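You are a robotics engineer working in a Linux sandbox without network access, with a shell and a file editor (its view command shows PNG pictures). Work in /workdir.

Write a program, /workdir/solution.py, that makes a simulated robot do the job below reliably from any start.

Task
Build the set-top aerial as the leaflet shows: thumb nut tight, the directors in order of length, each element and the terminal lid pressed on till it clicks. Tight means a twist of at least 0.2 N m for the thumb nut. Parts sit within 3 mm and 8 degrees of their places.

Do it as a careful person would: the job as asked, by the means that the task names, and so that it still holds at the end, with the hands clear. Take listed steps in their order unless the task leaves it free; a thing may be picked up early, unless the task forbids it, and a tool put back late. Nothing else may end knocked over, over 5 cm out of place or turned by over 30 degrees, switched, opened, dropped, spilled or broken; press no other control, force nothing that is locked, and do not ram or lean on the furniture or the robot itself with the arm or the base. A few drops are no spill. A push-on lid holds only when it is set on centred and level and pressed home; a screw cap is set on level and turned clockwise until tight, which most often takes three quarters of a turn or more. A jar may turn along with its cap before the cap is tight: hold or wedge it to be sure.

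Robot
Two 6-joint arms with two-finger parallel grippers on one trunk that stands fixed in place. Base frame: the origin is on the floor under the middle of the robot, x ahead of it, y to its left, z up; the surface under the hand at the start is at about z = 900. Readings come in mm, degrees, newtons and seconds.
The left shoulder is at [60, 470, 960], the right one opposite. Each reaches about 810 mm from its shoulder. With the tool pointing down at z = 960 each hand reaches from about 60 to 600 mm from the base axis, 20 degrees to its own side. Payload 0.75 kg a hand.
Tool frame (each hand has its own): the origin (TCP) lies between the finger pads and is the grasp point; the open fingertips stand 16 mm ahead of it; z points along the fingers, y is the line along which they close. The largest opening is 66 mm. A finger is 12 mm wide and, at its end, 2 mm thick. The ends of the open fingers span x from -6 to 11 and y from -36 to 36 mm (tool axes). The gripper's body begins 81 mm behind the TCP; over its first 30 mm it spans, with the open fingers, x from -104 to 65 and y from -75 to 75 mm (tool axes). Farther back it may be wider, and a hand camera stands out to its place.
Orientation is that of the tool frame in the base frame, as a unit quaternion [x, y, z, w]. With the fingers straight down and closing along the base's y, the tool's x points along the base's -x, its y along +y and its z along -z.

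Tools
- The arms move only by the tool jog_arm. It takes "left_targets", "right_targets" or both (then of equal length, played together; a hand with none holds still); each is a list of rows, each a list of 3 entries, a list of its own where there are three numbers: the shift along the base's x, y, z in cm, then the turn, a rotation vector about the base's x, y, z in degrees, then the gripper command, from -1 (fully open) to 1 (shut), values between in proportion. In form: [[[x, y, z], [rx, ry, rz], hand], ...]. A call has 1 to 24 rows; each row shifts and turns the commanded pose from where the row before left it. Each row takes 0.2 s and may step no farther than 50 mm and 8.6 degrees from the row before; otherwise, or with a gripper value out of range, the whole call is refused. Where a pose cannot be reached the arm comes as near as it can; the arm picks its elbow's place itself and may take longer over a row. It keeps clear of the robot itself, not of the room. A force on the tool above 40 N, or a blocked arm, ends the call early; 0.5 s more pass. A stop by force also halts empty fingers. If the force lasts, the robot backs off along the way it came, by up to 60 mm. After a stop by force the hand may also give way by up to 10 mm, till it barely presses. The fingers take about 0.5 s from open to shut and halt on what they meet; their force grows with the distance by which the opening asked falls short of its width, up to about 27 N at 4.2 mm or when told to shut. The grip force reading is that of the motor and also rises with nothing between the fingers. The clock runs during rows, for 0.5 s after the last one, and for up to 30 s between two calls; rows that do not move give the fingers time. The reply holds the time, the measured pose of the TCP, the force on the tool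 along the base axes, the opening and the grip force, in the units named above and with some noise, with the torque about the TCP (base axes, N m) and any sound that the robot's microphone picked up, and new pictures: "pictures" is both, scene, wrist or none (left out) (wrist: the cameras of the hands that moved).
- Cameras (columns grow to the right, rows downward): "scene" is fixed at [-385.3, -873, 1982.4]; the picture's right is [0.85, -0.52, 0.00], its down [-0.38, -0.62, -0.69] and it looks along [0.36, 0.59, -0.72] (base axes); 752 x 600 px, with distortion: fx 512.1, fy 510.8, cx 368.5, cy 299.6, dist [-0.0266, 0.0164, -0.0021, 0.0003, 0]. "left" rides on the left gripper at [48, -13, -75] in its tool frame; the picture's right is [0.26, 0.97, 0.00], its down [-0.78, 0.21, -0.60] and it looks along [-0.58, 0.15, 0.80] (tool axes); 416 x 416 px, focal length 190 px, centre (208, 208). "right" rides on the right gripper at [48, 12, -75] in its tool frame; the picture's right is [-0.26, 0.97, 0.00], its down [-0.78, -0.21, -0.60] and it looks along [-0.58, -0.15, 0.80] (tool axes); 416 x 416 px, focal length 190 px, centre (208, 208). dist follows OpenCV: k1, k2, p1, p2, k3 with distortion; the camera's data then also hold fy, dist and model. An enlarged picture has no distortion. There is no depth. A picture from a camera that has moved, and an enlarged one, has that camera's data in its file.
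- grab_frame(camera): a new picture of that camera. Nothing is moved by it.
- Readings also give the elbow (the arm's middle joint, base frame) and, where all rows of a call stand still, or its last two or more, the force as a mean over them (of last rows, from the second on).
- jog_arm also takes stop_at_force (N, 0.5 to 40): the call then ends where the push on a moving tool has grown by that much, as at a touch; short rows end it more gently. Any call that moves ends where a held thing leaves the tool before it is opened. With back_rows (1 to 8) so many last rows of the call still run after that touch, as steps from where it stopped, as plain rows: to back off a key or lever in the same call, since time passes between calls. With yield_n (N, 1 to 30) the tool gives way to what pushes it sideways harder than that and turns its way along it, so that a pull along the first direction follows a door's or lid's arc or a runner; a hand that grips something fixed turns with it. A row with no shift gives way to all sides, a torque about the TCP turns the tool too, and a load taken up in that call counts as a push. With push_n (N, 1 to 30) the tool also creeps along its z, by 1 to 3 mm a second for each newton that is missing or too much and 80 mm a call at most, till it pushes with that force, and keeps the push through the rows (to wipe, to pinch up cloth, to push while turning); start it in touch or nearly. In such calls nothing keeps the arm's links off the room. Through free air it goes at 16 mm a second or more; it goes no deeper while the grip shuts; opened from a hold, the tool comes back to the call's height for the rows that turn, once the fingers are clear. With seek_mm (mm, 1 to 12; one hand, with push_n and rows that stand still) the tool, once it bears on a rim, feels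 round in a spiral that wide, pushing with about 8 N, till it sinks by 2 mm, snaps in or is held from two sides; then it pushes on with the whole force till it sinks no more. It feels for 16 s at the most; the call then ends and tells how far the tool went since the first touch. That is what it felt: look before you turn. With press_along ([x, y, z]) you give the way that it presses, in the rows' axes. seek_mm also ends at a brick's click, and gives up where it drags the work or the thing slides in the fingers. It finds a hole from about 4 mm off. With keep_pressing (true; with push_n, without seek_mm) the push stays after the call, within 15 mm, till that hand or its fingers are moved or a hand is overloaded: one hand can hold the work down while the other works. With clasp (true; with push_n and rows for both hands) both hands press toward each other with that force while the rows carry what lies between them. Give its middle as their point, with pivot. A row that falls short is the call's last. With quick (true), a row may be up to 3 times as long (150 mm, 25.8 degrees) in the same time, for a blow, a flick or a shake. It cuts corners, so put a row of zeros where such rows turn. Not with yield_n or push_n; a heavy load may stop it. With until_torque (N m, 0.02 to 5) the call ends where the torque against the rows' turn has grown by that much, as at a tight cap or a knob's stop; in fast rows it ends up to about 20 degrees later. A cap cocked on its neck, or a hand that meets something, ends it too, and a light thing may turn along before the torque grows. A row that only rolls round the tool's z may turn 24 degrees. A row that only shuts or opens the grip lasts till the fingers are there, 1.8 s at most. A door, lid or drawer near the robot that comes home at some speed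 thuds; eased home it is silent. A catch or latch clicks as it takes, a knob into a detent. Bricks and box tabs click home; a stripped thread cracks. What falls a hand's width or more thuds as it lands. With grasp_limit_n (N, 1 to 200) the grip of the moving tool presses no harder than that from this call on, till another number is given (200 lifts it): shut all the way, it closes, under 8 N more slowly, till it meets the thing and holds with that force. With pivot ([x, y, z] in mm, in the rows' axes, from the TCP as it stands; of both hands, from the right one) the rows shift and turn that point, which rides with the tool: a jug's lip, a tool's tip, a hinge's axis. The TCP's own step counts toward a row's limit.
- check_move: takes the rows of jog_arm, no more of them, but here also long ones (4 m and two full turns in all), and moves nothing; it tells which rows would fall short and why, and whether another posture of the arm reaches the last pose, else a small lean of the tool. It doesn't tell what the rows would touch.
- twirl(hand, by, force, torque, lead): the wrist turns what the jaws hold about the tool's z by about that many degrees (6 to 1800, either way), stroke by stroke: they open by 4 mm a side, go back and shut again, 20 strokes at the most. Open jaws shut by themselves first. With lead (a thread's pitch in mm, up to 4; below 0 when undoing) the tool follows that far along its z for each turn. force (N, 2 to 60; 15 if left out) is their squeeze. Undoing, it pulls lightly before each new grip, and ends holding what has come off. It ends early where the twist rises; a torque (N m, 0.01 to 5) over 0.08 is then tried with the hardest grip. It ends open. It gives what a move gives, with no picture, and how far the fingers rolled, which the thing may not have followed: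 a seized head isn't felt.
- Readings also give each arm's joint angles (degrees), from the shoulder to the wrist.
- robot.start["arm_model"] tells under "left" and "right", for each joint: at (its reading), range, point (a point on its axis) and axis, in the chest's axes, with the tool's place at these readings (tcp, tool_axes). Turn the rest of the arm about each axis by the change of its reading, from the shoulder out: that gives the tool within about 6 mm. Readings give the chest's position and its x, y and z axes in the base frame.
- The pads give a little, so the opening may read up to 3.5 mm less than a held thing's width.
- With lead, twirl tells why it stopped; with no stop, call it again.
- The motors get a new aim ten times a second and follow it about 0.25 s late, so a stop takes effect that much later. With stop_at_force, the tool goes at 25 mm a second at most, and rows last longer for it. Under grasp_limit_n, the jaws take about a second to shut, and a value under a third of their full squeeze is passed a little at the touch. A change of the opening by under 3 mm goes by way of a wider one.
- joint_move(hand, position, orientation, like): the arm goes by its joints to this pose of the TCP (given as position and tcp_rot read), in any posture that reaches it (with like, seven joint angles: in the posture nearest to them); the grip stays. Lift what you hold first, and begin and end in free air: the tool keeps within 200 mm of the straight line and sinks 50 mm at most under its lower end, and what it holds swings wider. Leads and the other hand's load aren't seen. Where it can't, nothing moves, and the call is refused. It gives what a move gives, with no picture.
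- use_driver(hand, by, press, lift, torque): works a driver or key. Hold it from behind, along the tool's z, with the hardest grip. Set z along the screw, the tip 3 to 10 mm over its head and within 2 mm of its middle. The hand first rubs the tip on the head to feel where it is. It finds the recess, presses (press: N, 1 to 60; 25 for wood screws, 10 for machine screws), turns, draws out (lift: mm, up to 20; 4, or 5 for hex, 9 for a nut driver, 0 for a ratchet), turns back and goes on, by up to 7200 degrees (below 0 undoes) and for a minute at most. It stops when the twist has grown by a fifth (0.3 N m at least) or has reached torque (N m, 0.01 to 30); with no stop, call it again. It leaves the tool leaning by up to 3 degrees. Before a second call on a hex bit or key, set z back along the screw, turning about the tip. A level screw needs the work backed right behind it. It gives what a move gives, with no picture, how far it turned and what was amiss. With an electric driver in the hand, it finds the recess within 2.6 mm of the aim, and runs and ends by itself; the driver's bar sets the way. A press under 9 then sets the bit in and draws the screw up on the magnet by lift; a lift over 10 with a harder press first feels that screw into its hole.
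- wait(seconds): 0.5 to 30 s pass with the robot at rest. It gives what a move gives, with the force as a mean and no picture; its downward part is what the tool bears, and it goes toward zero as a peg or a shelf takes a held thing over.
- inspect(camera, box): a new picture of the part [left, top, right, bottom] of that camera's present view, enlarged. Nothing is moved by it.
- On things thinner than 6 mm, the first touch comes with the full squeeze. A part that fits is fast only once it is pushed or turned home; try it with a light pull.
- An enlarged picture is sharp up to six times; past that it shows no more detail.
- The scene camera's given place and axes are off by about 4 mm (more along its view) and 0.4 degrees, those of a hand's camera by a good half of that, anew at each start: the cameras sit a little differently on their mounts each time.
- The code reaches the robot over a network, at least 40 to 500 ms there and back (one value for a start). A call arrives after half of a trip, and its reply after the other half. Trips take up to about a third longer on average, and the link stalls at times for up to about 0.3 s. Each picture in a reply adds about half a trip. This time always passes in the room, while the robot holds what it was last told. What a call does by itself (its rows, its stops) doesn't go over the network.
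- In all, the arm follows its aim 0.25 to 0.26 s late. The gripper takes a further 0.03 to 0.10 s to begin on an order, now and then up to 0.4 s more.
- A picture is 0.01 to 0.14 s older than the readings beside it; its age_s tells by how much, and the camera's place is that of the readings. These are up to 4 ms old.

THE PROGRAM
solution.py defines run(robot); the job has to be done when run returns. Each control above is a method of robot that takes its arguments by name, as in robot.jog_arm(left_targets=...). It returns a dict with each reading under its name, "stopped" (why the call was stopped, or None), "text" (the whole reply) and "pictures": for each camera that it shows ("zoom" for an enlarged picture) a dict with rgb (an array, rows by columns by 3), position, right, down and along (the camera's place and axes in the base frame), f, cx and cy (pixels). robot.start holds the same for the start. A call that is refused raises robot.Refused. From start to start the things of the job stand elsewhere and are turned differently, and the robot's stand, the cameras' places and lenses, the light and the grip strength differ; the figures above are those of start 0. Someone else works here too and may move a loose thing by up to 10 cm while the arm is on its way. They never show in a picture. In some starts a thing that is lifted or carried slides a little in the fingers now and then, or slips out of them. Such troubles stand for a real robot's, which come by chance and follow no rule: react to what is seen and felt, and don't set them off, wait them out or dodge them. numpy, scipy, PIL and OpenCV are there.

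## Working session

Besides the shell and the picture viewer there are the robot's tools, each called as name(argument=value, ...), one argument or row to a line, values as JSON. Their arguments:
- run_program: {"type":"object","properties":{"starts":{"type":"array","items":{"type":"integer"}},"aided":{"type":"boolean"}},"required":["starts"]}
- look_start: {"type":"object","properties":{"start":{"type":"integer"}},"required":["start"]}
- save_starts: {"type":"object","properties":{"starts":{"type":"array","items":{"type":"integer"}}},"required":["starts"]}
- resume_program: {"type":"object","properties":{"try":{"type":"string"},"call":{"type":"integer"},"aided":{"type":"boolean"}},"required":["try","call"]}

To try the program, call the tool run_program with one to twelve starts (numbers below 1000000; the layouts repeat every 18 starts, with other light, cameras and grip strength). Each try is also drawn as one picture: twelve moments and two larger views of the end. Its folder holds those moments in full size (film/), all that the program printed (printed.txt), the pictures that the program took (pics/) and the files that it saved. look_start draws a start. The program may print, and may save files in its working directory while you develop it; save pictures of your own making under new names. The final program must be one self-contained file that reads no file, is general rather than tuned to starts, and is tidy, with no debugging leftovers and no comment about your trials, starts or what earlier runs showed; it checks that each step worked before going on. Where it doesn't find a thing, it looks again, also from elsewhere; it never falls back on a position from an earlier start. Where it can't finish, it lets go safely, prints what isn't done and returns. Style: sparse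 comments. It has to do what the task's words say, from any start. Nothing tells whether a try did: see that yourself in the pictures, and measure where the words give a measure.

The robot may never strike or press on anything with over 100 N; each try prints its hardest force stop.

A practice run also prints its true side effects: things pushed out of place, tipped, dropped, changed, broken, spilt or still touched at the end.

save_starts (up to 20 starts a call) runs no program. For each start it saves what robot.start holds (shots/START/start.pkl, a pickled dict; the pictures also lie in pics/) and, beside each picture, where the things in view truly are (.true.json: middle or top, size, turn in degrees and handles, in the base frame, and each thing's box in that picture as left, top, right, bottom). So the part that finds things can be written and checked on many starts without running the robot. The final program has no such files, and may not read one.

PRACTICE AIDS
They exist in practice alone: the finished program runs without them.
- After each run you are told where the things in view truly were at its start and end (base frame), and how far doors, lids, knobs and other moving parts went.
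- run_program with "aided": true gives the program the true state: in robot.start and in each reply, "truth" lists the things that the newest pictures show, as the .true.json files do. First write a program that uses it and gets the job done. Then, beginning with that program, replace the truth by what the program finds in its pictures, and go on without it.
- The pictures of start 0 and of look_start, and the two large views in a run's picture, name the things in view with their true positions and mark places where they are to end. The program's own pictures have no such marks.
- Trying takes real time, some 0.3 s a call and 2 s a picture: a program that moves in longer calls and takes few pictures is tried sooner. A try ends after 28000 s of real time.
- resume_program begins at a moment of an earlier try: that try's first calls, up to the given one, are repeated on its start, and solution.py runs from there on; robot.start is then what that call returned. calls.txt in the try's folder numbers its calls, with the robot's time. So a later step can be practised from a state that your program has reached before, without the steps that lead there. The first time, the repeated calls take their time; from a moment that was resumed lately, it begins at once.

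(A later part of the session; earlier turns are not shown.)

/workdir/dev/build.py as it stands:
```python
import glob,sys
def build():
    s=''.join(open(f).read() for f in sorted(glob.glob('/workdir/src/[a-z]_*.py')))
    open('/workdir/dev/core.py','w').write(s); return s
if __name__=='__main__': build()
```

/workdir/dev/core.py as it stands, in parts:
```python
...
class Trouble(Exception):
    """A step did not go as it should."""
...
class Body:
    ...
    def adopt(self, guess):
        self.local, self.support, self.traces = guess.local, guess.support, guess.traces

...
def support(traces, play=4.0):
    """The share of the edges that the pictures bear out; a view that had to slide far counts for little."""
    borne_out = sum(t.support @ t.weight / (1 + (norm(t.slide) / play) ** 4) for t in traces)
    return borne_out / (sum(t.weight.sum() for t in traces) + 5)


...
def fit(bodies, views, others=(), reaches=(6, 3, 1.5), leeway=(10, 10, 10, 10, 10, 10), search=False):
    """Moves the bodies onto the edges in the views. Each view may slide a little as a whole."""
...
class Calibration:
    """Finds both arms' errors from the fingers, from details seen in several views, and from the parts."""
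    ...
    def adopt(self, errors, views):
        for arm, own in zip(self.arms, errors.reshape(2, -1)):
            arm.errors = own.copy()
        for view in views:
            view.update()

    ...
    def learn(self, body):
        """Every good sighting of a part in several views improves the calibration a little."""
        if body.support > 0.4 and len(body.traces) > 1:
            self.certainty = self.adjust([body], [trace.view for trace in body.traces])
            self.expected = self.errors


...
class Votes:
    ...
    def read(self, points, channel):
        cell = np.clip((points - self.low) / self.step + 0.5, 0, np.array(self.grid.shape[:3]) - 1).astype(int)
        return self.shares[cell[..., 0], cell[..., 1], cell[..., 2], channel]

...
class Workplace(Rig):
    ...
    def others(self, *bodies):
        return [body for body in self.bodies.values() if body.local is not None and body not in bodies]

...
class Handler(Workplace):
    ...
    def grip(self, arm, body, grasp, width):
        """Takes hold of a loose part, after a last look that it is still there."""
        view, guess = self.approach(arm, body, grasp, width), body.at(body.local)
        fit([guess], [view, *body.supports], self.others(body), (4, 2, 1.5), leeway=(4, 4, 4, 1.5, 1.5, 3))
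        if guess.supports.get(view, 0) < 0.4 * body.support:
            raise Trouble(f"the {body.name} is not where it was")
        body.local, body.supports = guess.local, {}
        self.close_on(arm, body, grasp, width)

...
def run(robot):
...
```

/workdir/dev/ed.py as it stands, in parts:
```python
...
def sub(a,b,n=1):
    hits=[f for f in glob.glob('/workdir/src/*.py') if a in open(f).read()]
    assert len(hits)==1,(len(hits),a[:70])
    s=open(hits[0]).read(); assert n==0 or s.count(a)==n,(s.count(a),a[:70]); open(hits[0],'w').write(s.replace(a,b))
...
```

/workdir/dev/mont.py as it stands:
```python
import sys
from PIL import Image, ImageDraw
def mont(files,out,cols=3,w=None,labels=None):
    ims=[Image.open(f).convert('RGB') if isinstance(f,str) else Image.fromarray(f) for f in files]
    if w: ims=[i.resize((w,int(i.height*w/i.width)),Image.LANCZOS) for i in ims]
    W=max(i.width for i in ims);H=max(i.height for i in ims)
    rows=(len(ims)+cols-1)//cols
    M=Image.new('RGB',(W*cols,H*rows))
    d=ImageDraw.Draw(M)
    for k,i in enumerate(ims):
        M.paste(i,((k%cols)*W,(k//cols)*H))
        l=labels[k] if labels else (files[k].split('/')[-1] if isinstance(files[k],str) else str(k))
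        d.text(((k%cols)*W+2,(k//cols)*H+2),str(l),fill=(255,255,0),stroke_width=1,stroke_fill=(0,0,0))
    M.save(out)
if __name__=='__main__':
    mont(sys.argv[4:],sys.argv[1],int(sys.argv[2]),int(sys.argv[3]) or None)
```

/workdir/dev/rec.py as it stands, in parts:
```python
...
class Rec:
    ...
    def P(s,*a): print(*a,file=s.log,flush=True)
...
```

```bash
cd /workdir; cat src/n_*.py; cat dev/drive.py; cat dev/use; cat dev/ed.py
```

```text
# ---------------------------------------------------------------- building

ENTRIES = {"mast": 34, "boom": 31.3, "nut": 16.3, "lid": 6}  # the height over its seat at which a part first touches
CLICKING = ("reflector", "dipole", "lid", *DIRECTORS)
TIGHT = 0.25  # N m beyond the twist of the free-running nut
NUT_WIDTH, PITCH, STROKE = 24.8, 1.0, 280


def key_point(body):
    """Where a part meets its seat, in the part's frame."""
    return STUD_HOLE * EX * (body.name == "boom")


class Builder(SitePlanner):
    """Fits the parts in the leaflet's order."""

    def __init__(self, robot):
        super().__init__(robot)
        self.fitted, self.tight, self.pops_mended = [], False, 0

    def host(self, body):
        return self.bodies[SEATS[body.name][0]]

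    def seat(self, body):
        return self.host(body).pose @ SEATS[body.name][1]

    def sits(self, body):
        """Whether the part is on its seat; the boom droops and the nut stands high until it is tight."""
        seat, point = self.seat(body), key_point(body)
        gap = apply(body.pose, point) - apply(seat, point)
        turn = norm(offset(alike(body.name, body.pose), seat)[:, 3:]).min()
        high, askew = {"nut": (12, 22), "boom": (5.5, 11)}.get(body.name, (3, 7))
        return norm(gap[:2]) < 3.5 and abs(gap[2]) < high and turn < askew

    def carry_along(self, host, before):
        """What is fitted on a part that has moved has moved with it."""
        for body in self.fitted:
            if self.host(body) is host:
                old, body.local = body.local, host.local @ inv(before) @ body.local
                self.carry_along(body, old)

    def track(self, body, views):
        """Brings the pose of a part of the aerial up to date, and tells whether it was seen there."""
        before, pivot = body.local, pose(key_point(body))
        level = before @ spin(0, -np.degrees(np.arcsin(before[2, 1])))
        starts = [level @ pose(step) for step in (0 * EX, *ring(4, 4, 0), -3 * EZ)]
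        if body.name == "boom":
            turns = [spin(2, turn) for turn in (-4, -2, 2, 4)] + [spin(1, turn) for turn in (-7, -4, -2, 2, 4, 7)]
            starts += [level @ pivot @ turn @ inv(pivot) for turn in turns]
        tries = [body.at(start) for start in starts]
        for guess in tries:
            fit([guess], views, self.others(body), (4, 2, 1.2), leeway=(4, 4, 3, 1, 1, 3))
        guess = max(tries, key=lambda guess: guess.support)
        if guess.support > 0.8 * SURE:
            body.adopt(guess)
            self.carry_along(body, before)
        return guess.support > 0.8 * SURE

    def review(self, body):
        radius, views = np.clip(norm(body.shape.high) + 20, 40, 240), []
        for _ in range(2):
            views.append(self.look(body.middle, radius, views, 40, [body]))
        return self.track(body, views)

    def find_aerial(self):
        foot, before = self.bodies["foot"], self.bodies["foot"].local
        self.locate(foot)
        foot.local = foot.local @ spin(2, 180 * (angle(before[:3, 0], foot.pose[:3, 0]) > 90))
        self.carry_along(foot, before)
        for body in self.fitted[:2]:
            self.review(body)

    def watch(self, body):
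        """Measures a held part and its seat together, with its own hand's camera and with the other one's."""
        host, entry = self.host(body), ENTRIES.get(body.name, 9)
        point = apply(self.seat(body), key_point(body) + (entry + 6) * EZ)
        radius = {"nut": 32, "lid": 45}.get(body.name, 75)
        own = self.zoom(body.holder, point, 0.8 * radius)
        views = [own, self.look(point, radius, [own], 25, [body, host])]
        self.feel(body, views)
        if not self.track(host, views):
            self.find_aerial()
            return False
        before = host.local
        fit([body, host], views, self.others(body, host), (1.5, 1.2), leeway=(2, 2, 2, 1, 1, 1))
        self.carry_along(host, before)
        return body.support > 0.7 * SURE

    def line_up(self, body, attempt):
        """Holds the part just over its seat; later attempts aim a little beside where the last one stuck."""
        arm, entry = body.holder, ENTRIES.get(body.name, 9)
        aside = spin(2, 137 * attempt)[:3, 0] * 0.6 * np.sqrt(max(attempt - 1, 0))
        for _ in range(6):
            seen = self.watch(body)
            goal = pose(aside - entry * EZ) @ self.seat(body) @ shift(z=entry) @ inv(body.local)
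            error = offset(shift(z=entry + 5) @ goal, arm.tool)
            if not seen or norm(error[:2]) > 15 or norm(error[3:]) > 12:
                arm.follow(arm.line(shift(z=10) @ arm.tool, 5))
                self.hover(body)
            elif norm(error * (1, 1, 0.5, 1, 1, 1)) > 3.5:
                arm.settle(shift(z=entry + 5) @ goal, 2, step=5)
            else:
                arm.settle(shift(z=entry + 3) @ goal, 0.7, step=3)
                return goal
        raise Trouble(f"the {body.name} does not line up with its seat")

    def hover(self, body):
        turned = self.carry(body, alike(body.name, self.seat(body)))
        body.local = alike(body.name, body.local)[-turned]

    def lower(self, body, goal):
        """Lets a part down in short steps, and tells whether it went in."""
        arm, entry = body.holder, ENTRIES.get(body.name, 9)
        end = 7 if body.name == "nut" else 0
        for height in np.linspace(entry, end, 2 + int((entry - end) / 6))[1:]:
            arm.follow(arm.line(shift(z=height) @ goal, 2), free=False)
            if offset(arm.tool, goal)[2] > height + 2.5 and body.name not in CLICKING:
                pivot = shift(z=height) @ goal @ body.local @ pose(key_point(body))
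                turns = np.sin(np.linspace(0, 4 * np.pi, 21)) * (12 if body.name == "nut" else 1.5)
                wriggle = arm.ik(pivot @ spin(2, turns) @ inv(pivot) @ shift(z=height) @ goal)
                arm.follow(wriggle[np.isfinite(wriggle).all(1)], free=False)
            if offset(arm.tool, goal)[2] > height + 3.2:
                break
        return offset(arm.tool, goal)[2] < end + 4.5

    def press(self, body, most=12):
        """Presses a held part on, harder and harder, and tells whether it clicked."""
        arm, start = body.holder, body.pose
        for force in range(3, most + 1, 2):
            if self.sounds["snap"] or offset(start, body.pose)[2] > 12:
                break
            arm.push(-force * EZ, body.pose[:3, 3])
        for _ in range(2):
            arm.push(-1.5 * EZ, body.pose[:3, 3])
        return self.sounds["snap"] > 0

    def insert(self, body):
        arm = body.holder
        self.hover(body)
        for attempt in range(9 if body.name == "nut" else 5):
            goal = self.line_up(body, attempt)
            self.sounds["snap"] = 0
            inside = self.lower(body, goal)
            if body.name in CLICKING:
                inside = self.press(body, 9 if inside else 5) or self.watch(body) and self.sits(body)
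            elif inside:
                arm.push(-2.5 * EZ, apply(body.pose, key_point(body)))
            if inside:
                arm.let_go()
                arm.back_off()
                return
            arm.follow(arm.line(shift(z=ENTRIES.get(body.name, 9) + 6) @ goal, 4))
        raise Trouble(f"the {body.name} does not go onto its seat")

    def press_again(self, body):
        grasps = Grasps(body.name, body.shape)
        cost = self.reach_costs(body, body.pose[None], self.obstacles(body), grasps.firm)[:, 0] + grasps.costs
        side, index = np.unravel_index((cost + self.whims(cost.shape)).argmin(), cost.shape)
        arm, where, self.sounds["snap"] = self.arms[side], body.pose, 0
        self.grip(arm, body, grasps.tools[index], grasps.widths[index])
        self.press(body, 15)
        arm.let_go()
        arm.back_off()
        body.local = where

    def fit_part(self, body):
        if body.holder or body.local is None or not (self.sits(body) and self.review(body) and self.sits(body)):
            site = self.bodies["foot"].pose
            self.locate(body)
            for other in self.lying_on(body):
                self.clear(other, site)
                self.locate(body)
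            try:
                self.fetch(body, self.seat_costs(body, self.seat(body), self.obstacles(body)))
            except NoGrasp:
                self.clear(body, site)
                raise
            self.insert(body)
            if not (body.name in CLICKING and self.sounds["snap"]) and not (self.review(body) and self.sits(body)):
                raise Trouble(f"the {body.name} is not on its seat")
        if body.name in CLICKING:
            if not self.sounds["snap"]:
                self.press_again(body)
            if not self.sounds["snap"]:
                raise Trouble(f"the {body.name} has not clicked")
            body.local = self.seat(body)
        self.fitted.append(body)
        self.sounds["snap"] = 0

    def mend(self):
        """After a pop, finds the part that has come loose and presses it on again."""
        for body in [body for body in self.fitted[::-1] if body.name in CLICKING]:
            if self.pops_mended >= self.sounds["pop"]:
                return
            if self.review(body) and self.sits(body):
                self.press_again(body)
                self.pops_mended += self.sounds.pop("snap")
            else:
                self.fitted.remove(body)
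                self.pops_mended += 1
        self.pops_mended = self.sounds["pop"]

    def twist(self, arm):
        return np.mean([self.call("wait", seconds=0.5)[f"{arm.name}_moment"][2] for _ in range(3)])

    def twist_home(self, arm, free_twist):
        """Turns on in small steps, bearing down to keep the foot still, and tells whether the nut got tight."""
        arm.push(-6 * EZ)
        for step in range(16):
            twist = self.twist(arm) - free_twist
            if twist > TIGHT or arm.margin(arm.tool) < -3 or (step > 4 and twist < 0.06):
                return twist > TIGHT
            arm.roll(np.clip(70 * (TIGHT - twist), 3, 8))
        return False

    def stroke(self, arm, twists):
        """Grips the nut and turns it as far as the wrist goes, or till it is tight."""
        arm.set_opening(0)
        for _ in range(2):
            if abs(arm.width - NUT_WIDTH) > 3:
                raise Trouble("the fingers have no hold on the nut")
            if arm.roll(STROKE / 2, until_torque=0.11)["stopped"] or arm.reading("moment")[2] > np.median(twists) + 0.1:
                self.tight = self.twist_home(arm, np.median(twists)) and abs(arm.width - NUT_WIDTH) < 3
                break
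            twists.append(arm.reading("moment")[2])
        arm.set_opening(NUT_WIDTH + SLACK)

    def tighten(self):
        nut, twists = self.bodies["nut"], [0.05]
        arm = min(self.arms, key=lambda arm: strain(arm, screwing_pose(arm, nut.pose)))
        arm.opening = NUT_WIDTH + SLACK
        self.move(arm, shift(z=18) @ screwing_pose(arm, nut.pose, 150))
        for strokes in range(16):
            if strokes % 3 == 0:
                own = self.zoom(arm, nut.middle, 30)
                nut.local = levelled(nut.local, nut.local[2, 3])
                if not self.track(nut, [own, self.look(nut.middle, 40, [own], 25, [nut], [self.other(arm)])]):
                    raise Trouble("the nut is not where it was")
            arm.settle(screwing_pose(arm, nut.pose, 150), 1.5, step=5)
            self.stroke(arm, twists)
            if self.tight:
                arm.back_off(22)
                return self.find_aerial()
            nut.local[2, 3] = max(nut.local[2, 3] - PITCH * STROKE / 360, self.seat(nut)[2, 3])
            arm.follow(arm.arc(arm.q, arm.ik(shift(z=2) @ screwing_pose(arm, nut.pose, 150))))
        raise Trouble("the nut does not get tight")

    def remaining(self):
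        return [name for name in SEATS if self.bodies[name] not in self.fitted]

    def build(self):
        self.survey()
        self.persist(self.set_foot)
        for _ in range(2 * len(SEATS)):
            if not self.remaining():
                return
            name = self.remaining()[0]
            self.persist(self.fit_part, self.bodies[name])
            if name == "nut":
                self.persist(self.tighten)
            self.persist(self.mend)

    def finish(self):
        """Leaves the hands empty and clear of the aerial."""
        for arm in self.arms:
            with contextlib.suppress(Trouble):
                self.persist(self.rest, arm)


def run(robot):
    builder = Builder(robot)
    try:
        builder.build()
        print("The aerial is built.")
    except Trouble as trouble:
        undone = builder.remaining() + ["tightening the nut"] * (not builder.tight)
        print(f"Stopped: {trouble}. Not done: {', '.join(undone) or 'making sure of every click'}.")
    builder.finish()
"""development wrapper: logging, truth comparison, checkpoints"""
import os; os.environ['OMP_NUM_THREADS']=os.environ['OPENBLAS_NUM_THREADS']='1'
import sys,time,pickle,traceback,resource,json
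from core import *
import core
from rec import Rec
cv2.setNumThreads(1)
np.set_printoptions(precision=1,suppress=True,linewidth=200)
NM={'aerial foot':'foot','thumb nut':'nut','terminal lid':'lid','lid':'cap'}; LEN={v:k for k,v in DIRECTORS.items()}
def tname(t): return LEN.get(int(max(t['size'])),'?') if t['name']=='director' else NM.get(t['name'],t['name'])
def ps(T): return 'None' if T is None else f'({T[0,3]:.1f} {T[1,3]:.1f} {T[2,3]:.1f} y{heading(T[:3,0]):.0f} t{angle(T[:3,2],EZ):.1f})'
def short(a):
    if isinstance(a,(Body,Arm)): return a.name
    if isinstance(a,np.ndarray): return ps(a) if a.shape==(4,4) else str(a) if a.size<7 else f'<{a.shape}>'
    if isinstance(a,View): return f'v{getattr(a,"n","")}'
    if isinstance(a,(list,tuple)): return '['+' '.join(map(short,a[:5]))+']'
    if isinstance(a,float): return f'{a:.2f}'
    return getattr(a,'__name__',str(a))[:30]
LOGGED='survey locate examine grip close_on feel hand_over meeting fetch carry put_down move_aside withdraw persist choose_site clear slide set_foot track review find_aerial watch line_up lower press insert press_again twist twist_home tighten rest'.split()
def state(b):
    return dict(arms=[{k:(getattr(a,k) if k!='held' else a.held and a.held.name) for k in('errors','slack','command','opening','held','held_width','table_tone')} for a in b.arms],
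      bodies={n:(x.local,x.support) for n,x in b.bodies.items()},room=b.room,fitted=[x.name for x in b.fitted],tight=b.tight,sounds=b.sounds,pops_mended=b.pops_mended)
def restore(b,s):
    for n,(l,su) in s['bodies'].items(): b.bodies[n].local,b.bodies[n].support=l,su
    for a,d in zip(b.arms,s['arms']):
        a.__dict__.update(d); a.errors=np.r_[a.errors,0,0][:17]
        if a.held: a.held=b.bodies[a.held]; a.held.holder=a
    b.room,b.tight,b.sounds,b.pops_mended=s['room'],s['tight'],s['sounds'],s['pops_mended']; b.fitted=[b.bodies[n] for n in s['fitted']]
def instrument(cls,P,truth=lambda b:'',ck=None,names=LOGGED,case=None):
    depth=[0]
    def wrap(name):
        f=getattr(cls,name)
        def g(self,*a,**k):
            quiet=name in('feel','track','twist','rest','meeting','watch'); t=time.process_time()
            if name=='persist' and depth[0]==0 and ck: ck(self,'_'.join(map(short,a)))
            head=' '*depth[0]+name+' '+' '.join(map(short,a))
            if not quiet: P('>'+head)
            if case and name in('feel','track','examine','locate','grip'): case(self,name,a)
            depth[0]+=1
            try: r=f(self,*a,**k)
            except Trouble as e: P('!'+head,'::',e); raise
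            finally: depth[0]-=1
            b=next((x for x in a if isinstance(x,Body)),None); t=time.process_time()-t
            info=f'{ps(b.pose)} s{b.support:.2f} {truth(b)}' if b is not None and b.local is not None and name in('feel','track','examine','watch','lower','press','grip','put_down','insert') else ''
            if info or r is not None or t>2 or quiet: P('<'+head,'->',short(r) if r is not None else '',info,f'{t:.0f}s'*(t>2))
            if name=='survey':
                for b in self.bodies.values(): P('  =',b.name,ps(b.local),f'{b.support:.2f}',truth(b))
            return r
        g.__name__=name; setattr(cls,name,g)
    for n in names:
        if hasattr(cls,n): wrap(n)
LIMIT=2700
def drive(robot,resume=None,until=None):
    s=pickle.load(open(resume,'rb')) if resume else None
    r=Rec(robot,s['n'] if s else 0,s and s['last']); known={}
    if s: r.start={**s['start'],**{k:v for k,v in r.last.items() if k not in('pictures','arm_model')}}
    first=s['start'] if s else dict(robot.start); pickle.dump(first,open('start.pkl','wb'))
    def truth(b):
        if b.name not in known or b.local is None: return ''
        t,n=known[b.name]; c=np.array([*t['centre'][:2],np.mean(t['foot_top_z'])])
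        return f"[true{'' if n==r.n else ' old'} d{b.middle-c} y{t['yaw']:.0f} t{t['tilt']:.1f}]"
    call=Rig.call
    def logged(self,c,**k):
        try: return call(self,c,**k)
        finally:
            for t in self.state.pop('truth',None) or (): known[tname(t)]=t,r.n
    Rig.call=logged
    init=View.__init__
    def vinit(self,arm,p): init(self,arm,p); self.n=p.get('call')
    View.__init__=vinit
    class Stop(Exception): pass
    def ck(b,label):
        if label.startswith(('mend','rest')): return
        pickle.dump({**state(b),'n':r.n,'last':{k:v for k,v in r.last.items() if k!='pictures'},'start':first},open(f'ck_{r.n}_{label}.pkl','wb'))
        r.P(f'== {label} call {r.n} time {b.state["time"]:.0f} real {time.time()-r.t0:.0f} cpu {time.process_time():.0f}')
        if until and label.endswith(until): raise Stop
    cases=open('cases.pkl','wb')
    def case(b,name,a):
        pickle.dump((r.n,name,[x.name if hasattr(x,'name') else [v.n for v in x] if isinstance(x,list) else x for x in a],{**state(b),'room':None},{k:v for k,v in r.last.items() if k not in('pictures','arm_model','text')},dict(known)),cases); cases.flush()
        if time.time()-r.t0>LIMIT: print('CUT'); raise Stop
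    instrument(Builder,r.P,truth,ck,case=case)
    if s:
        Builder.survey=lambda self:restore(self,s)
        if 'set_foot' not in resume: Builder.set_foot=lambda self:'tighten' in resume and self.tighten()
    try: core.run(r)
    except Stop: pass
    except Exception: r.P(traceback.format_exc()); print(traceback.format_exc()[-900:])
    print(f'calls {r.n} real {time.time()-r.t0:.0f} cpu {time.process_time():.0f} mem {resource.getrusage(0).ru_maxrss>>10}')
#!/bin/sh
# use [checkpoint|-] [until]
cd /workdir; python dev/build.py
R=None; [ -n "$1" ] && [ "$1" != - ] && R="'$(realpath $1)'"
U=None; [ -n "$2" ] && U="'$2'"
cat > solution.py <<X
import sys; sys.path.insert(0,'/workdir/dev')
from drive import drive
def run(robot): drive(robot,$R,$U)
X
import glob
def sub(a,b,n=1):
    hits=[f for f in glob.glob('/workdir/src/*.py') if a in open(f).read()]
    assert len(hits)==1,(len(hits),a[:70])
    s=open(hits[0]).read(); assert n==0 or s.count(a)==n,(s.count(a),a[:70]); open(hits[0],'w').write(s.replace(a,b))
def cut(a,z,b):
    """replace from a up to (not including) z"""
    hits=[f for f in glob.glob('/workdir/src/*.py') if a in open(f).read()]
    assert len(hits)==1,(len(hits),a[:70])
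    s=open(hits[0]).read(); assert s.count(a)==1,a; i=s.index(a); j=len(s) if z is None else s.index(z,i+1); open(hits[0],'w').write(s[:i]+b+s[j:])
```

```bash
cd /workdir; cat src/g_*.py; cat dev/mock.py; cat dev/off.py; cat dev/rec.py; cat dev/lg
```

```text
# ---------------------------------------------------------------- calibration

def match_views(views):
    """Rays to the same detail in two views: (view, view, ray, ray) in the cameras' axes."""
    sift, matcher, details = cv2.SIFT_create(contrastThreshold=0.012), cv2.BFMatcher(), []
    for view in views:
        spots, looks = sift.detectAndCompute(cv2.cvtColor(view.rgb, cv2.COLOR_RGB2GRAY), view.clear.astype(np.uint8))
        details.append((view.local_rays(np.array([s.pt for s in spots]).reshape(-1, 2) + 0.25), looks))
    found = []
    for i, j in itertools.combinations(range(len(views)), 2):
        if min(len(details[i][0]), len(details[j][0])) < 20:
            continue
        pairs = np.array([(a.queryIdx, a.trainIdx) for a, b in matcher.knnMatch(details[i][1], details[j][1], k=2)
                          if a.distance < 0.72 * b.distance], int).reshape(-1, 2)
        found.append((np.full(len(pairs), i), np.full(len(pairs), j),
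                      details[i][0][pairs[:, 0]], details[j][0][pairs[:, 1]]))
    return [np.concatenate(column) for column in zip(*found)]


def intersect(views, first, second, ray1, ray2):
    """Where pairs of rays meet, by what angle (in pixels) they miss, and the sine of their parallax."""
    poses = np.array([v.pose for v in views])
    a, b = np.einsum("nij,nj->ni", poses[first, :3, :3], ray1), np.einsum("nij,nj->ni", poses[second, :3, :3], ray2)
    base, normal = poses[second, :3, 3] - poses[first, :3, 3], np.cross(a, b)
    miss = np.sum(base * normal, 1) / np.sqrt(norm(np.cross(base, a)) ** 2 + norm(np.cross(base, b)) ** 2 + 1)
    s, t = (np.sum(np.cross(base, r) * normal, 1) / np.maximum(norm(normal) ** 2, 1e-9) for r in (b, a))
    points = poses[first, :3, 3] + (a * s[:, None] + base + b * t[:, None]) / 2
    return points, miss * views[0].f, norm(normal) * (np.minimum(s, t) > 60)


def balance(arm, views):
    spots = np.array(list(itertools.product(range(300, 620, 8), range(-600, 500, 8), [TABLE])))
    tones = np.concatenate([v.tone(v.project(spots))[v.sees(v.project(spots)) & (norm(spots - v.eye) < 500)]
                            for v in views if v.arm is arm]) + arm.table_tone
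    arm.table_tone = np.median(tones[tones[:, 0] > np.percentile(tones[:, 0], 15)], 0)


class Calibration:
    """Finds both arms' errors from the fingers, from details seen in several views, and from the parts."""

    SPREAD = np.tile([0.5, 0.3, 0.3, 3, 3, 3, 0.2, 0.2, 0.3, 0.2, 0.2, 0.2, 8, 2.5, 0.6, 0.12, 0.45], 2)
    STEP = 0.01

    def __init__(self, arms, views):
        self.arms = arms
        for arm in arms:
            self.locate_camera(arm, [v for v in views if v.arm is arm])
        self.expected, self.certainty = self.errors, np.diag(self.SPREAD ** -2)
        self.align(views)
        for arm in arms:
            balance(arm, views)

    @property
    def errors(self):
        return np.concatenate([arm.errors for arm in self.arms])

    def adopt(self, errors, views):
        for arm, own in zip(self.arms, errors.reshape(2, -1)):
            arm.errors = own.copy()
        for view in views:
            view.update()

    def locate_camera(self, arm, views):
        balance(arm, views)
        shape = Shape([("black", corners, 0) for corners in both_fingers(PAD, FULL_OPENING)], step=1.5)
        shape.edges = [column[shape.edges[0][:, 2] > PAD[:, 2].min()] for column in shape.edges]
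        for view in views:
            view.clear[:] = True
        tries = [Body("pads", shape, pose(start), arm) for start in [*block(5, 5, 5), *ring(5, 4, 0)]]
        for pads in tries:
            fit([pads], views[::2], reaches=(5, 2.5, 1), leeway=(4, 4, 4, 0.02, 0.02, 0.02))
        arm.errors[6:9] = -max(tries, key=lambda pads: pads.support).local[:3, 3]
        for view in views:
            view.update()
            view.mask_fingers(1.5)

    def varied(self, measure, views):
        """A measure's values as each error in turn is changed by a small step."""
        errors, values = self.errors, []
        for step in self.STEP * np.eye(len(errors)):
            self.adopt(errors + step, views)
            values.append(measure())
        self.adopt(errors, views)
        return np.array(values)

    def align(self, views):
        def misses():
            return intersect(views, *matches)[1]

        matches = match_views(views)
        for tolerance in (12, 8, 5, 3, 2, 1.5, 1, 1, 0.7, 0.7, 0.5, 0.5):
            close = np.abs(misses()) < 5 * max(tolerance, 1)
            matches = [column[close] for column in matches]
            miss, change = misses(), (self.varied(misses, views) - misses()) / self.STEP
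            weight = 1 / (1 + (miss / tolerance) ** 2) ** 2 / tolerance ** 2
            H, g = (change * weight) @ change.T, -change @ (weight * miss)
            step = np.linalg.solve(self.certainty + H, self.certainty @ (self.expected - self.errors) + g)
            self.adopt(self.errors + step, views)
        self.expected, self.certainty = self.errors, self.certainty + H / 2

    def adjust(self, bodies, views, grounded=()):
        """Explains by the errors why views had to slide when the bodies were fitted; returns the new certainty."""
        def sightings():
            return np.array([inv(trace.view.pose) @ trace.body.pose_in(trace.view) for _, trace in traces])

        n, size = len(self.SPREAD), len(self.SPREAD) + 6 * len(bodies)
        traces = [(i, t) for i, body in enumerate(bodies) for t in body.traces if support([t], 20) > 0.3]
        if not traces:
            return self.certainty
        places = np.array([trace.body.local for _, trace in traces])
        moved = (places @ inv(sightings()) @ self.varied(sightings, views)).reshape(-1, 4, 4)
        motions = offset(moved, np.tile(places, (n, 1, 1))).reshape(n, -1, 6).transpose(1, 2, 0) / self.STEP
        sums = np.zeros((len(traces), size + 1, size + 1))
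        for (i, trace), motion, total in zip(traces, motions, sums):
            gap, weight, change = trace.errors(0.4)
            rows = np.c_[change[:, :6] @ motion, change[:, :6], -gap - change[:, 6:] @ trace.slide]
            k = np.r_[:n, n + 6 * i:n + 6 * i + 6, size]
            total[np.ix_(k, k)] = rows.T @ (rows * weight[:, None]) / max(1, weight.sum() * 0.15 ** 2)
        known = np.eye(size + 1) * 0.01
        known[:n, :n], known[:n, size] = self.certainty, self.certainty @ (self.errors - self.expected)
        for body in grounded:
            k = n + 6 * bodies.index(body) + np.arange(2, 5)
            known[k, k], known[k, size] = 10, 10 * offset(body.local, levelled(body.local, TABLE))[2:5]
        step = np.r_[np.zeros(size), 1]
        for tolerance in (40, 20, 10, 6, 5, 5):
            trust = 1 / (1 + sums @ step @ step / tolerance ** 2) ** 2
            H = known + np.tensordot(trust, sums, 1)
            step[:size] = -np.linalg.solve(H[:size, :size], H[:size, size])
        self.adopt(self.errors + step[:n], views)
        for body, move in zip(bodies, step[n:size].reshape(-1, 6)):
            body.local = nudged(body.local, move * (not body.holder))
        return inv(inv(H[:size, :size])[:n, :n])

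    def refine(self, bodies, views, grounded):
        """Adjusts errors and bodies together. The grounded bodies lie flat on the table."""
        for reaches in ((9, 3), (4, 2), (2,)):
            for body in bodies:
                others = [other for other in bodies if other is not body]
                fit([body], sharpest(views, body.middle, 9), others, reaches, search=len(reaches) > 1)
            certainty = self.adjust(bodies, views, grounded)
        self.expected, self.certainty = self.errors, 0.85 * np.diag(self.SPREAD ** -2) + 0.15 * certainty

    def learn(self, body):
        """Every good sighting of a part in several views improves the calibration a little."""
        if body.support > 0.4 and len(body.traces) > 1:
            self.certainty = self.adjust([body], [trace.view for trace in body.traces])
            self.expected = self.errors
"""kinematic dry run from a survey checkpoint"""
import build; build.build()
from drive import *
import glob
class Bot:
    class Refused(Exception): pass
    def __init__(s,ck):
        s.start={**ck['start'],**{k:v for k,v in ck['last'].items() if k not in('pictures','arm_model')}}; s.n=s.pics=0; s.t=s.start['time']; s.block={'left':0,'right':0}; s.turn=0; s.check=None
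        s.T={h:pose(s.start[h+'_position'],Rotation.from_quat(s.start[h+'_tcp_rot']).as_matrix()) for h in s.block}; s.w={h:66 for h in s.block}
    def reply(s,**k):
        r={'stopped':None,'time':s.t,**k}; s.n+=1
        for h in s.T: r.update({h+'_position':s.T[h][:3,3],h+'_tcp_rot':Rotation.from_matrix(s.T[h][:3,:3]).as_quat(),h+'_width':s.w[h],h+'_moment':[0,0,.05]})
        return r
    def jog_arm(s,**k):
        s.t+=.8+.2*max(len(k.get(h+'_targets',())) for h in s.T)
        for h in s.T:
            for d,t,g in k.get(h+'_targets',()):
                assert norm(d)<5 and norm(t)<8.6 and -1<=g<=1,(d,t,g)
                s.T[h]=nudged(s.T[h],np.r_[np.array(d)*10,t]); o=33*(1-g); s.w[h]=max(o,s.block[h]*(o==0)); s.check(h)
        if 'until_torque' in k: s.turn+=140
        return s.reply(**({'stopped':'torque'} if 'until_torque' in k and s.turn>700 else {}))
class Dummy:
    def __init__(s,arm): s.eye=(arm.tool@arm.mount)[:3,3]
def fakefit(bodies,views,*a,**k):
    for b in bodies: b.support=b.score=.6; b.supports={v:.6 for v in views}
    return bodies[0]
core.fit=fakefit; core.polished=lambda b,v,o:fakefit([b.at(b.local)],v)
Arm.lead=lambda s,q,slack:s.fk(q-s.errors[:6]); Arm.push=lambda s,*a:None
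class Mock(Builder):
    def zoom(s,arm,point,radius):
        s.robot.pics+=1; l=apply(inv(arm.tool@arm.mount),point); uv=l[:2]/l[2]*190
        if l[2]<0 or abs(uv).max()>200: s.P('**out of view',uv)
        return Dummy(arm)
    def feel(s,b,v): b.support=.6
    def track(s,b,v): return True
    def close_on(s,arm,b,g,w): s.robot.block[arm.name]=w-.5; s.P('      grasp',arm.name,ps(g),w,'tilt',round(angle((b.pose@g)[:3,2],-EZ))); return super().close_on(arm,b,g,w)
    def press(s,b,most=0): s.sounds['snap']+=1; return True
    def twist(s,arm): return .4
def main(st):
    ck=pickle.load(open(sorted(glob.glob(f'/workdir/runs/*_start{st}/ck_*_set_foot.pkl'))[-1],'rb')); log=open(f'/workdir/tmp/mock{st}.txt','w')
    P=lambda *a:print(*a,file=log,flush=True)
    bot=Bot(ck); b=Mock(bot); b.P=P; Mock.survey=lambda s:restore(s,ck) or [setattr(a,'command',a.lead(a.q,0)) for a in s.arms] and None
    def check(h):
        A={a.name:(a,inverse(bot.T[a.name],pose(a.shoulder),a.side)+a.errors[:6]) for a in b.arms}
        (a,q),(o,p)=A[h],A['left' if h=='right' else 'right']
        m=np.minimum(q-a.errors[:6]-JOINT_LOW,JOINT_HIGH-q+a.errors[:6]).min()
        if not m>-6: P('**limit',h,q)
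        balls=arm_balls(a,q,hand_balls(bot.w[h])); g=gaps(balls,arm_balls(o,p,hand_balls(bot.w[o.name]))).min()
        if g<1: P('**arms',round(g,1))
        c=min((b.room.clutter(balls[:,:3])-balls[:,3]).min(),(balls[:,2]-balls[:,3]).min()-TABLE)
        if c<0: P('**room',h,round(c,1))
        for x in b.others():
            L=apply(inv(x.pose if not x.holder else x.holder.fk(A[x.holder.name][1])@x.local),balls[:,:3]); near=norm(np.maximum(np.maximum(x.shape.low-L,L-x.shape.high),0))<balls[:,3]
            if near.any() and x is not a.held:
                c=(cdist(L[near],x.shape.cloud).min(1)-balls[near,3]).min()
                if c<-1: P('**hit',h,x.name,round(c,1))
    bot.check=check
    instrument(Mock,P,ck=lambda b,l:P(f'== {l} call {bot.n} pics {bot.pics} time {bot.t:.0f} cpu {time.process_time():.0f}') if not l.startswith(('mend','rest')) else 0,names=[n for n in LOGGED if n not in 'survey feel track examine watch lower press twist twist_home line_up close_on locate'.split()])
    sys.stdout,out=log,sys.stdout
    try: b.build(); b.finish(); res='ok'
    except Exception as e: P(traceback.format_exc()); res=repr(e)[:100]
    sys.stdout=out; t=open(log.name).read()
    print(st,res,f'calls {bot.n} pics {bot.pics} time {bot.t:.0f} cpu {time.process_time():.0f} mem {resource.getrusage(0).ru_maxrss>>10}',ps(b.bodies['foot'].local),*[f'{k}:{t.count(k)}' for k in('again:','**')],*[f'{k}:'+','.join(l.split()[2][:3] for l in t.split('\n') if l[:1]=='>' and f' {k} ' in l) for k in('hand_over','move_aside')],flush=True)
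if __name__=='__main__': main(int(sys.argv[1]))
import sys,glob,pickle,time; sys.path.insert(0,'/workdir/dev')
import build; build.build()
from core import *
import core
from scipy.optimize import least_squares
from mont import mont
np.set_printoptions(precision=2,suppress=True,linewidth=200)
class Fake:
    def __init__(s,start): s.start=start
def rig_of(run):
    import os
    f=run+'/start.pkl'
    if not os.path.exists(f): f='/workdir/shots/%s/start.pkl'%run.split('start')[-1]
    return Rig(Fake(pickle.load(open(f,'rb'))))
def views_of(run,rig,tag=None,lo=0,hi=99999):
    out=[]
    for x in sorted(glob.glob(run+'/rec/*.pkl')):
        n=int(x.split('/')[-1][:4])
        if not lo<=n<=hi: continue
        d=pickle.load(open(x,'rb'))
        if d['cam']=='scene' or (tag and d['tag']!=tag): continue
        d['rgb']=cv2.imread(x[:-3]+'png')[...,::-1].copy()
        keep=rig.state; rig.state=d['state']; v=View(rig.arms[d['cam']=='right'],d); rig.state=keep; v.n=n; v.state=d['state']; out.append(v)
    return out
def load8(s,base='008'):
    run=f'/workdir/runs/008_start{s}'; rig=rig_of(run); E,P=pickle.load(open(run+'/cal.pkl','rb'))
    for a,e in zip(rig.arms,E): a.errors=e
    rig.points=P
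    V=views_of(run,rig)
    for a in rig.arms: balance(a,[v for v in V if v.f<200])
    return rig,(V if base=='008' else views_of(run.replace('008',base),rig))
def draw(v,bodies,others=(),k=2,crop=None,gamma=1):
    im=cv2.resize((255*(v.rgb/255)**gamma).astype(np.uint8),None,fx=k,fy=k,interpolation=cv2.INTER_CUBIC); U=[]
    for b in bodies:
        t=Trace(b,v,[*bodies,*others],1.5,next((t.slide for t in b.traces if t.view is v),np.zeros(2)),most=9999)
        if len(t.points)<1: continue
        t.errors(.5); U.append(t.uv)
        for u,s in zip(t.uv,t.support): cv2.circle(im,tuple(np.round((u*k-.5)*4).astype(int)),5,(int(255*(1-s)),int(255*s),0 if s>.5 else 255),-1,cv2.LINE_AA,2)
    if crop and U:
        U=np.concatenate(U)*k; c=(U.min(0)+U.max(0))/2; h=min((U.max(0)-U.min(0)).max()/2+15,208*k); c=np.clip(c,h,416*k-h)
        im=cv2.resize(im[int(c[1]-h):int(c[1]+h),int(c[0]-h):int(c[0]+h)],(crop,crop),interpolation=cv2.INTER_AREA)
    elif crop: im=cv2.resize(im,(crop,crop))
    return im
NM={'lid':'cap','aerial foot':'foot','thumb nut':'nut','terminal lid':'lid'}
def truth_pose(t,shape): return shift(*t['centre'][:2],np.mean(t['foot_top_z']))@spin(2,t['yaw'])@shift(*-(shape.low+shape.high)/2)
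SH=part_shapes(); LEN={v:k for k,v in DIRECTORS.items()}
def tname(t): return LEN[int(max(t['size']))] if t['name']=='director' else NM.get(t['name'],t['name'])
def truth_hyps(t):
    sh=SH[tname(t)]; c=(sh.low+sh.high)/2; C=shift(*t['centre'][:2],np.mean(t['foot_top_z']))
    out=[]
    for az in (np.arange(0,360,15) if t['tilt']%180>1 else [0,90]):
        R=spin(2,az)@spin(0,t['tilt'])@spin(2,-az)
        for y in ([t['yaw']-heading(R[:3,0])] if abs(R[2,0])<.95 else np.arange(0,360,6)): out.append(C@spin(2,y)@R@pose(-c))
    return out
def aligned(s,base='008'):
    """views + truth poses moved into the calibrated frame"""
    rig,V=load8(s,base); gt=pickle.load(open(f'/workdir/runs/008_start{s}/gt.pkl','rb')); T={tname(t):t for t in rig.state['truth']}
    N=[n for n in gt if n not in('boom','foot','reflector','dipole')]
    P=np.array([Body(n,SH[n],gt[n][0]).middle for n in N]); Q=np.array([(*T[n]['centre'][:2],np.mean(T[n]['foot_top_z'])) for n in N])
    x=least_squares(lambda x:(apply(shift(*x[:3])@spin(2,x[3]),Q)-P).ravel(),np.zeros(4),loss='soft_l1',f_scale=.3).x; G=shift(*x[:3])@spin(2,x[3])
    for v in V: v.pose=inv(G)@v.pose; v.eye=v.pose[:3,3]
    return rig,V,T
def rectify(v,T,xs,ys,z,axes=(0,1,2)):
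    G=np.zeros((len(ys),len(xs),3)); G[...,axes[0]]=xs; G[...,axes[1]]=ys[:,None]; G[...,axes[2]]=z; G=apply(T,G.reshape(-1,3)).reshape(G.shape)
    uv=v.project(G); return sample(v.rgb,uv),v.sees(uv)&(v.depth(G)>0)
def builder_of(run,ck='*'):
    import drive
    run=sorted(glob.glob(f'/workdir/runs/{run}*'))[0]; s=pickle.load(open(sorted(glob.glob(f'{run}/ck_{ck}_*.pkl'),key=lambda f:int(f.split('ck_')[1].split('_')[0]))[-1],'rb'))
    b=Builder(Fake(s['start'])); drive.restore(b,s); b.run=run; np.set_printoptions(precision=2); return b
def show(ims,cols=4):
    import os
    os.path.exists('/workdir/tmp/a.png') and os.remove('/workdir/tmp/a.png')
    ims=list(ims)+[0*ims[0]]*(-len(ims)%cols); cv2.imwrite('/workdir/tmp/a.png',np.vstack([np.hstack(ims[i:i+cols]) for i in range(0,len(ims),cols)])[...,::-1])
def cases_of(run):
    f=open(sorted(glob.glob(f'/workdir/runs/{run}*'))[0]+'/cases.pkl','rb'); out=[]
    try:
        while 1: out.append(pickle.load(f))
    except EOFError: return out
def at_case(b,c):
    import drive
    room=b.room
    for x in b.bodies.values(): x.holder=None
    drive.restore(b,c[3]); b.room=room; b.state.update(c[4])
    return [b.bodies[x] if isinstance(x,str) and x in b.bodies else [views_of(b.run,b,None,n,n)[0] for n in x] if isinstance(x,list) else x for x in c[2]]
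def cal_quality(b,full=False):
    O=pickle.load(open(b.run+'/obs.pkl','rb')); P=np.array([b.arms[o['side']].fk(o['q']+b.arms[o['side']].errors[:6])@b.arms[o['side']].mount for o in O])
    d=np.einsum('nij,nj->ni',P[:,:3,:3],[o['ray'] for o in O]); c=np.array([o['c'] for o in O]); side=np.array([o['side'] for o in O])
    def res(x):
        w=apply(shift(400,0,900)@pose(x[:3],rot(x[3:]))@shift(-400,0,-900),c)-P[:,:3,3]; return d*np.sum(w*d,1)[:,None]-w
    x=least_squares(lambda x:res(x).ravel(),np.zeros(6),loss="soft_l1").x; r=res(x); hi=c[:,2]>990
    if full: return O,r
    return f'med {np.median(norm(r)):.2f} p90 {np.percentile(norm(r),90):.2f} gauge {x} hi L {r[hi&(side==0)].mean(0)} R {r[hi&(side==1)].mean(0)}'
def ref_errors(b):
    O=pickle.load(open(b.run+'/obs.pkl','rb')); out=[]
    for side,arm in enumerate(b.arms):
        o=[x for x in O if x['side']==side]; q=np.array([x['q'] for x in o]); ray=np.array([x['ray'] for x in o]); c=np.array([x['c'] for x in o]); e0=arm.errors.copy(); e1=e0.copy(); e1[:6]=e1[9:]=0
        def res(e):
            arm.errors=e; P=arm.fk(q+e[:6])@arm.mount; d=np.einsum('nij,nj->ni',P[:,:3,:3],ray); w=c-P[:,:3,3]
            return np.r_[2.5*(w-d*np.sum(w*d,1)[:,None]).ravel(),(e-e1)/Calibration.SPREAD[:17]]
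        out.append(least_squares(res,e0,loss='soft_l1').x); arm.errors=e0
    return np.concatenate(out)
import os,time,pickle,cv2,numpy as np
class Rec:
    def __init__(s,robot,n=0,last=None):
        s.r=robot; s.n=n; s.last=dict(last or {}); s.last.update(robot.start); s.log=open('log.txt','w'); os.makedirs('rec',exist_ok=True); s.t0=time.time()
        s.start=robot.start; s.Refused=robot.Refused; s.tag=''; s.calls=open('calls.pkl','wb')
    def P(s,*a): print(*a,file=s.log,flush=True)
    def __getattr__(s,name):
        def f(**k):
            t=time.time()
            try: r=getattr(s.r,name)(**k)
            except s.Refused as e:
                s.P('REFUSED',name,e); raise
            s.n+=1
            s.last.update({a:b for a,b in r.items() if a!='pictures' and 'times;' not in a})
            for cam,p in (r.get('pictures') or {}).items():
                d={a:b for a,b in p.items() if a!='rgb'}; d['cam']=k.get('camera',cam); d['state']={a:b for a,b in s.last.items() if a not in('pictures','text','arm_model')}; d['tag']=s.tag
                cv2.imwrite(f'rec/{s.n:04d}_{d["cam"]}.png',p['rgb'][...,::-1]); pickle.dump(d,open(f'rec/{s.n:04d}_{d["cam"]}.pkl','wb')); p['call']=s.n
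            pickle.dump((s.n,name,k,{'real':time.time()-t,**{a:b for a,b in r.items() if a!='pictures'}}),s.calls); s.calls.flush()
            extra=[l for l in r['text'].split('\n') if not l.startswith(('left_','right_','chest','time','left joints','right joints','stop','taken')) and 'times;' not in l]
            hs=[h for h in('left','right') if h+'_targets' in k or k.get('hand')==h]
            info=' '.join(f"{h[0].upper()} {r[h+'_position']} F{r[h+'_contact_force']} w{r[h+'_width']}/{r[h+'_gripper_force']}" for h in hs if h+'_position' in r).replace(', ',' ')
            opt={a:(np.round(b,2).tolist() if not isinstance(b,(str,bool)) else b) for a,b in k.items() if not a.endswith('targets') and a not in('box','camera','hand','pictures')}
            s.P(f'#{s.n}',name[:4],k.get('camera',''),info,opt or '',(r.get('stopped') or '')[:90],extra or '')
            return r
        return f
#!/bin/sh
# lg run [from] [to] [all]
R=$(ls -d /workdir/runs/$1* | tail -1)
awk -v a=${2:-0} -v b=${3:-99999} -v all=${4:-0} '/^#/{n=substr($1,2)+0} n>=a&&n<=b{ if($0~/^#/){ if(all&&$2!~/grab|insp/ || $0~/heard|the /) print } else if($0!~/^< *rest|^> *(examine|carry|persist|line_up|lower|press |close_on|review)|^< *(carry|meeting|locate|persist|fetch|grip|move_aside|clear|set_foot|line_up)/) print n,$0}' $R/log.txt | sed 's/jog_ //; s/  */ /g; s/true //; s/<([0-9, ]*)>//g' | cut -c1-170
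```

```bash
cd /workdir/dev && python - <<'E'
from ed import *
sub('''        fit([guess], [view, *body.supports], self.others(body), (4, 2, 1.5), leeway=(4, 4, 4, 1.5, 1.5, 3))
        if guess.supports.get(view, 0) < 0.4 * body.support:
            raise Trouble(f"the {body.name} is not where it was")
        body.local, body.supports = guess.local, {}
''','''        views = [view, *(trace.view for trace in body.traces)]
        fit([guess], views, self.others(body), (4, 2, 1.5), leeway=(4, 4, 4, 1.5, 1.5, 3))
        if support([trace for trace in guess.traces if trace.view is view]) < 0.4 * body.support:
            raise Trouble(f"the {body.name} is not where it was")
        body.local, body.traces = guess.local, []
''')
sub('''                body.adopt(guess)
                return True
''','''                body.adopt(guess)
                self.calibration.learn(body)
                return True
''')
s=open('drive.py').read()
s=s.replace("pops_mended=b.pops_mended)","pops_mended=b.pops_mended,cal=b.calibration and (b.calibration.expected,b.calibration.certainty))")
s=s.replace("""    b.room,b.tight,""","""    c=b.calibration=Calibration.__new__(Calibration); c.arms=b.arms; c.expected,c.certainty=s.get('cal') or (c.errors,25*np.diag(c.SPREAD**-2))
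    b.room,b.tight,""")
s=s.replace("""    try: core.run(r)
""","""    said=[]; core.print=lambda t:(r.P('PRINT',t),said.append(t))
    try: core.run(r)
""")
s=s.replace("""    print(f'calls {r.n}""","""    print(len(said),'prints:',' | '.join(t.replace('Trying again: ','') for t in list(dict.fromkeys(said))[-4:])[-300:])
    print(f'calls {r.n}""")
open('drive.py','w').write(s)
s=open('mock.py').read()
s=s.replace("b.supports={v:.6 for v in views}","b.traces=[]")
s=s.replace("core.fit=fakefit;","core.support=lambda *a:.6; core.fit=fakefit;")
open('mock.py','w').write(s)
E
for s in 2 3; do python mock.py $s & done; wait; grep -v '^<\|rest' ../tmp/mock2.txt | head -40 | cut -c1-150
```

```text
2 ok calls 359 pics 134 time 1053 cpu 47 mem 247 (365.0 80.0 899.9 y90 t0.2) again::0 **:0 hand_over:nut,nut move_aside:red,whi,mas,whi
3 NoWay('no free spot for the boom') calls 30 pics 80 time 159 cpu 74 mem 154 (514.6 -103.6 900.0 y87 t0.2) again::35 **:5 hand_over: move_aside:ora,whi,boo,boo,boo,boo,boo,boo,boo,boo,boo,boo,boo,boo,boo,boo,boo,boo,boo,boo,boo,boo,boo,boo,boo,boo,boo,boo,boo,boo,boo,boo,boo,boo,boo,boo,boo,boo
== set_foot call 0 pics 0 time 108 cpu 1
>persist set_foot
> set_foot 
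>  choose_site 
>  persist clear red (365.0 80.0 900.0 y90 t0.0) <(25, 4, 4)>
>   clear red (365.0 80.0 900.0 y90 t0.0) <(25, 4, 4)>
>    move_aside red [foot mast boom nut reflector] <(2, 360)>
>     fetch red <(2, 360)>
>      grip left red (0.0 -3.2 19.5 y90 t180.0) 18
      grasp left (0.0 -3.2 19.5 y90 t180.0) 18 tilt 2
>     put_down red <(8, 4, 4)>
>      carry red <(8, 4, 4)>
>  persist clear white (365.0 80.0 900.0 y90 t0.0) <(25, 4, 4)>
>   clear white (365.0 80.0 900.0 y90 t0.0) <(25, 4, 4)>
>    move_aside white [foot mast boom nut reflector] <(2, 376)>
>     fetch white <(2, 376)>
>      grip left white (0.0 3.2 19.5 y-90 t180.0) 18
      grasp left (0.0 3.2 19.5 y-90 t180.0) 18 tilt 1
>     put_down white <(10, 4, 4)>
>      carry white <(10, 4, 4)>
>  persist clear mast (365.0 80.0 900.0 y90 t0.0) <(25, 4, 4)>
>   clear mast (365.0 80.0 900.0 y90 t0.0) <(25, 4, 4)>
>    move_aside mast [foot foot foot foot foot] <(2, 142)>
>     fetch mast <(2, 142)>
>      grip right mast (0.2 0.0 105.0 y0 t160.0) 23.80
      grasp right (0.2 0.0 105.0 y0 t160.0) 23.8 tilt 20
>     put_down mast <(29, 4, 4)>
>      carry mast <(29, 4, 4)>
>  slide <(25, 4, 4)>
>   grip left foot (0.0 2.0 40.4 y90 t140.0) 37.90
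      grasp left (0.0 2.0 40.4 y90 t140.0) 37.9 tilt 40
== fit_part_mast call 54 pics 17 time 249 cpu 28
>persist fit_part mast
> fetch mast <(2, 142)>
>  grip right mast (8.6 0.0 100.2 y180 t140.0) 23.80
      grasp right (8.6 0.0 100.2 y180 t140.0) 23.8 tilt 40
> insert mast
>  carry mast <(2, 4, 4)>
> review mast
>persist mend
```

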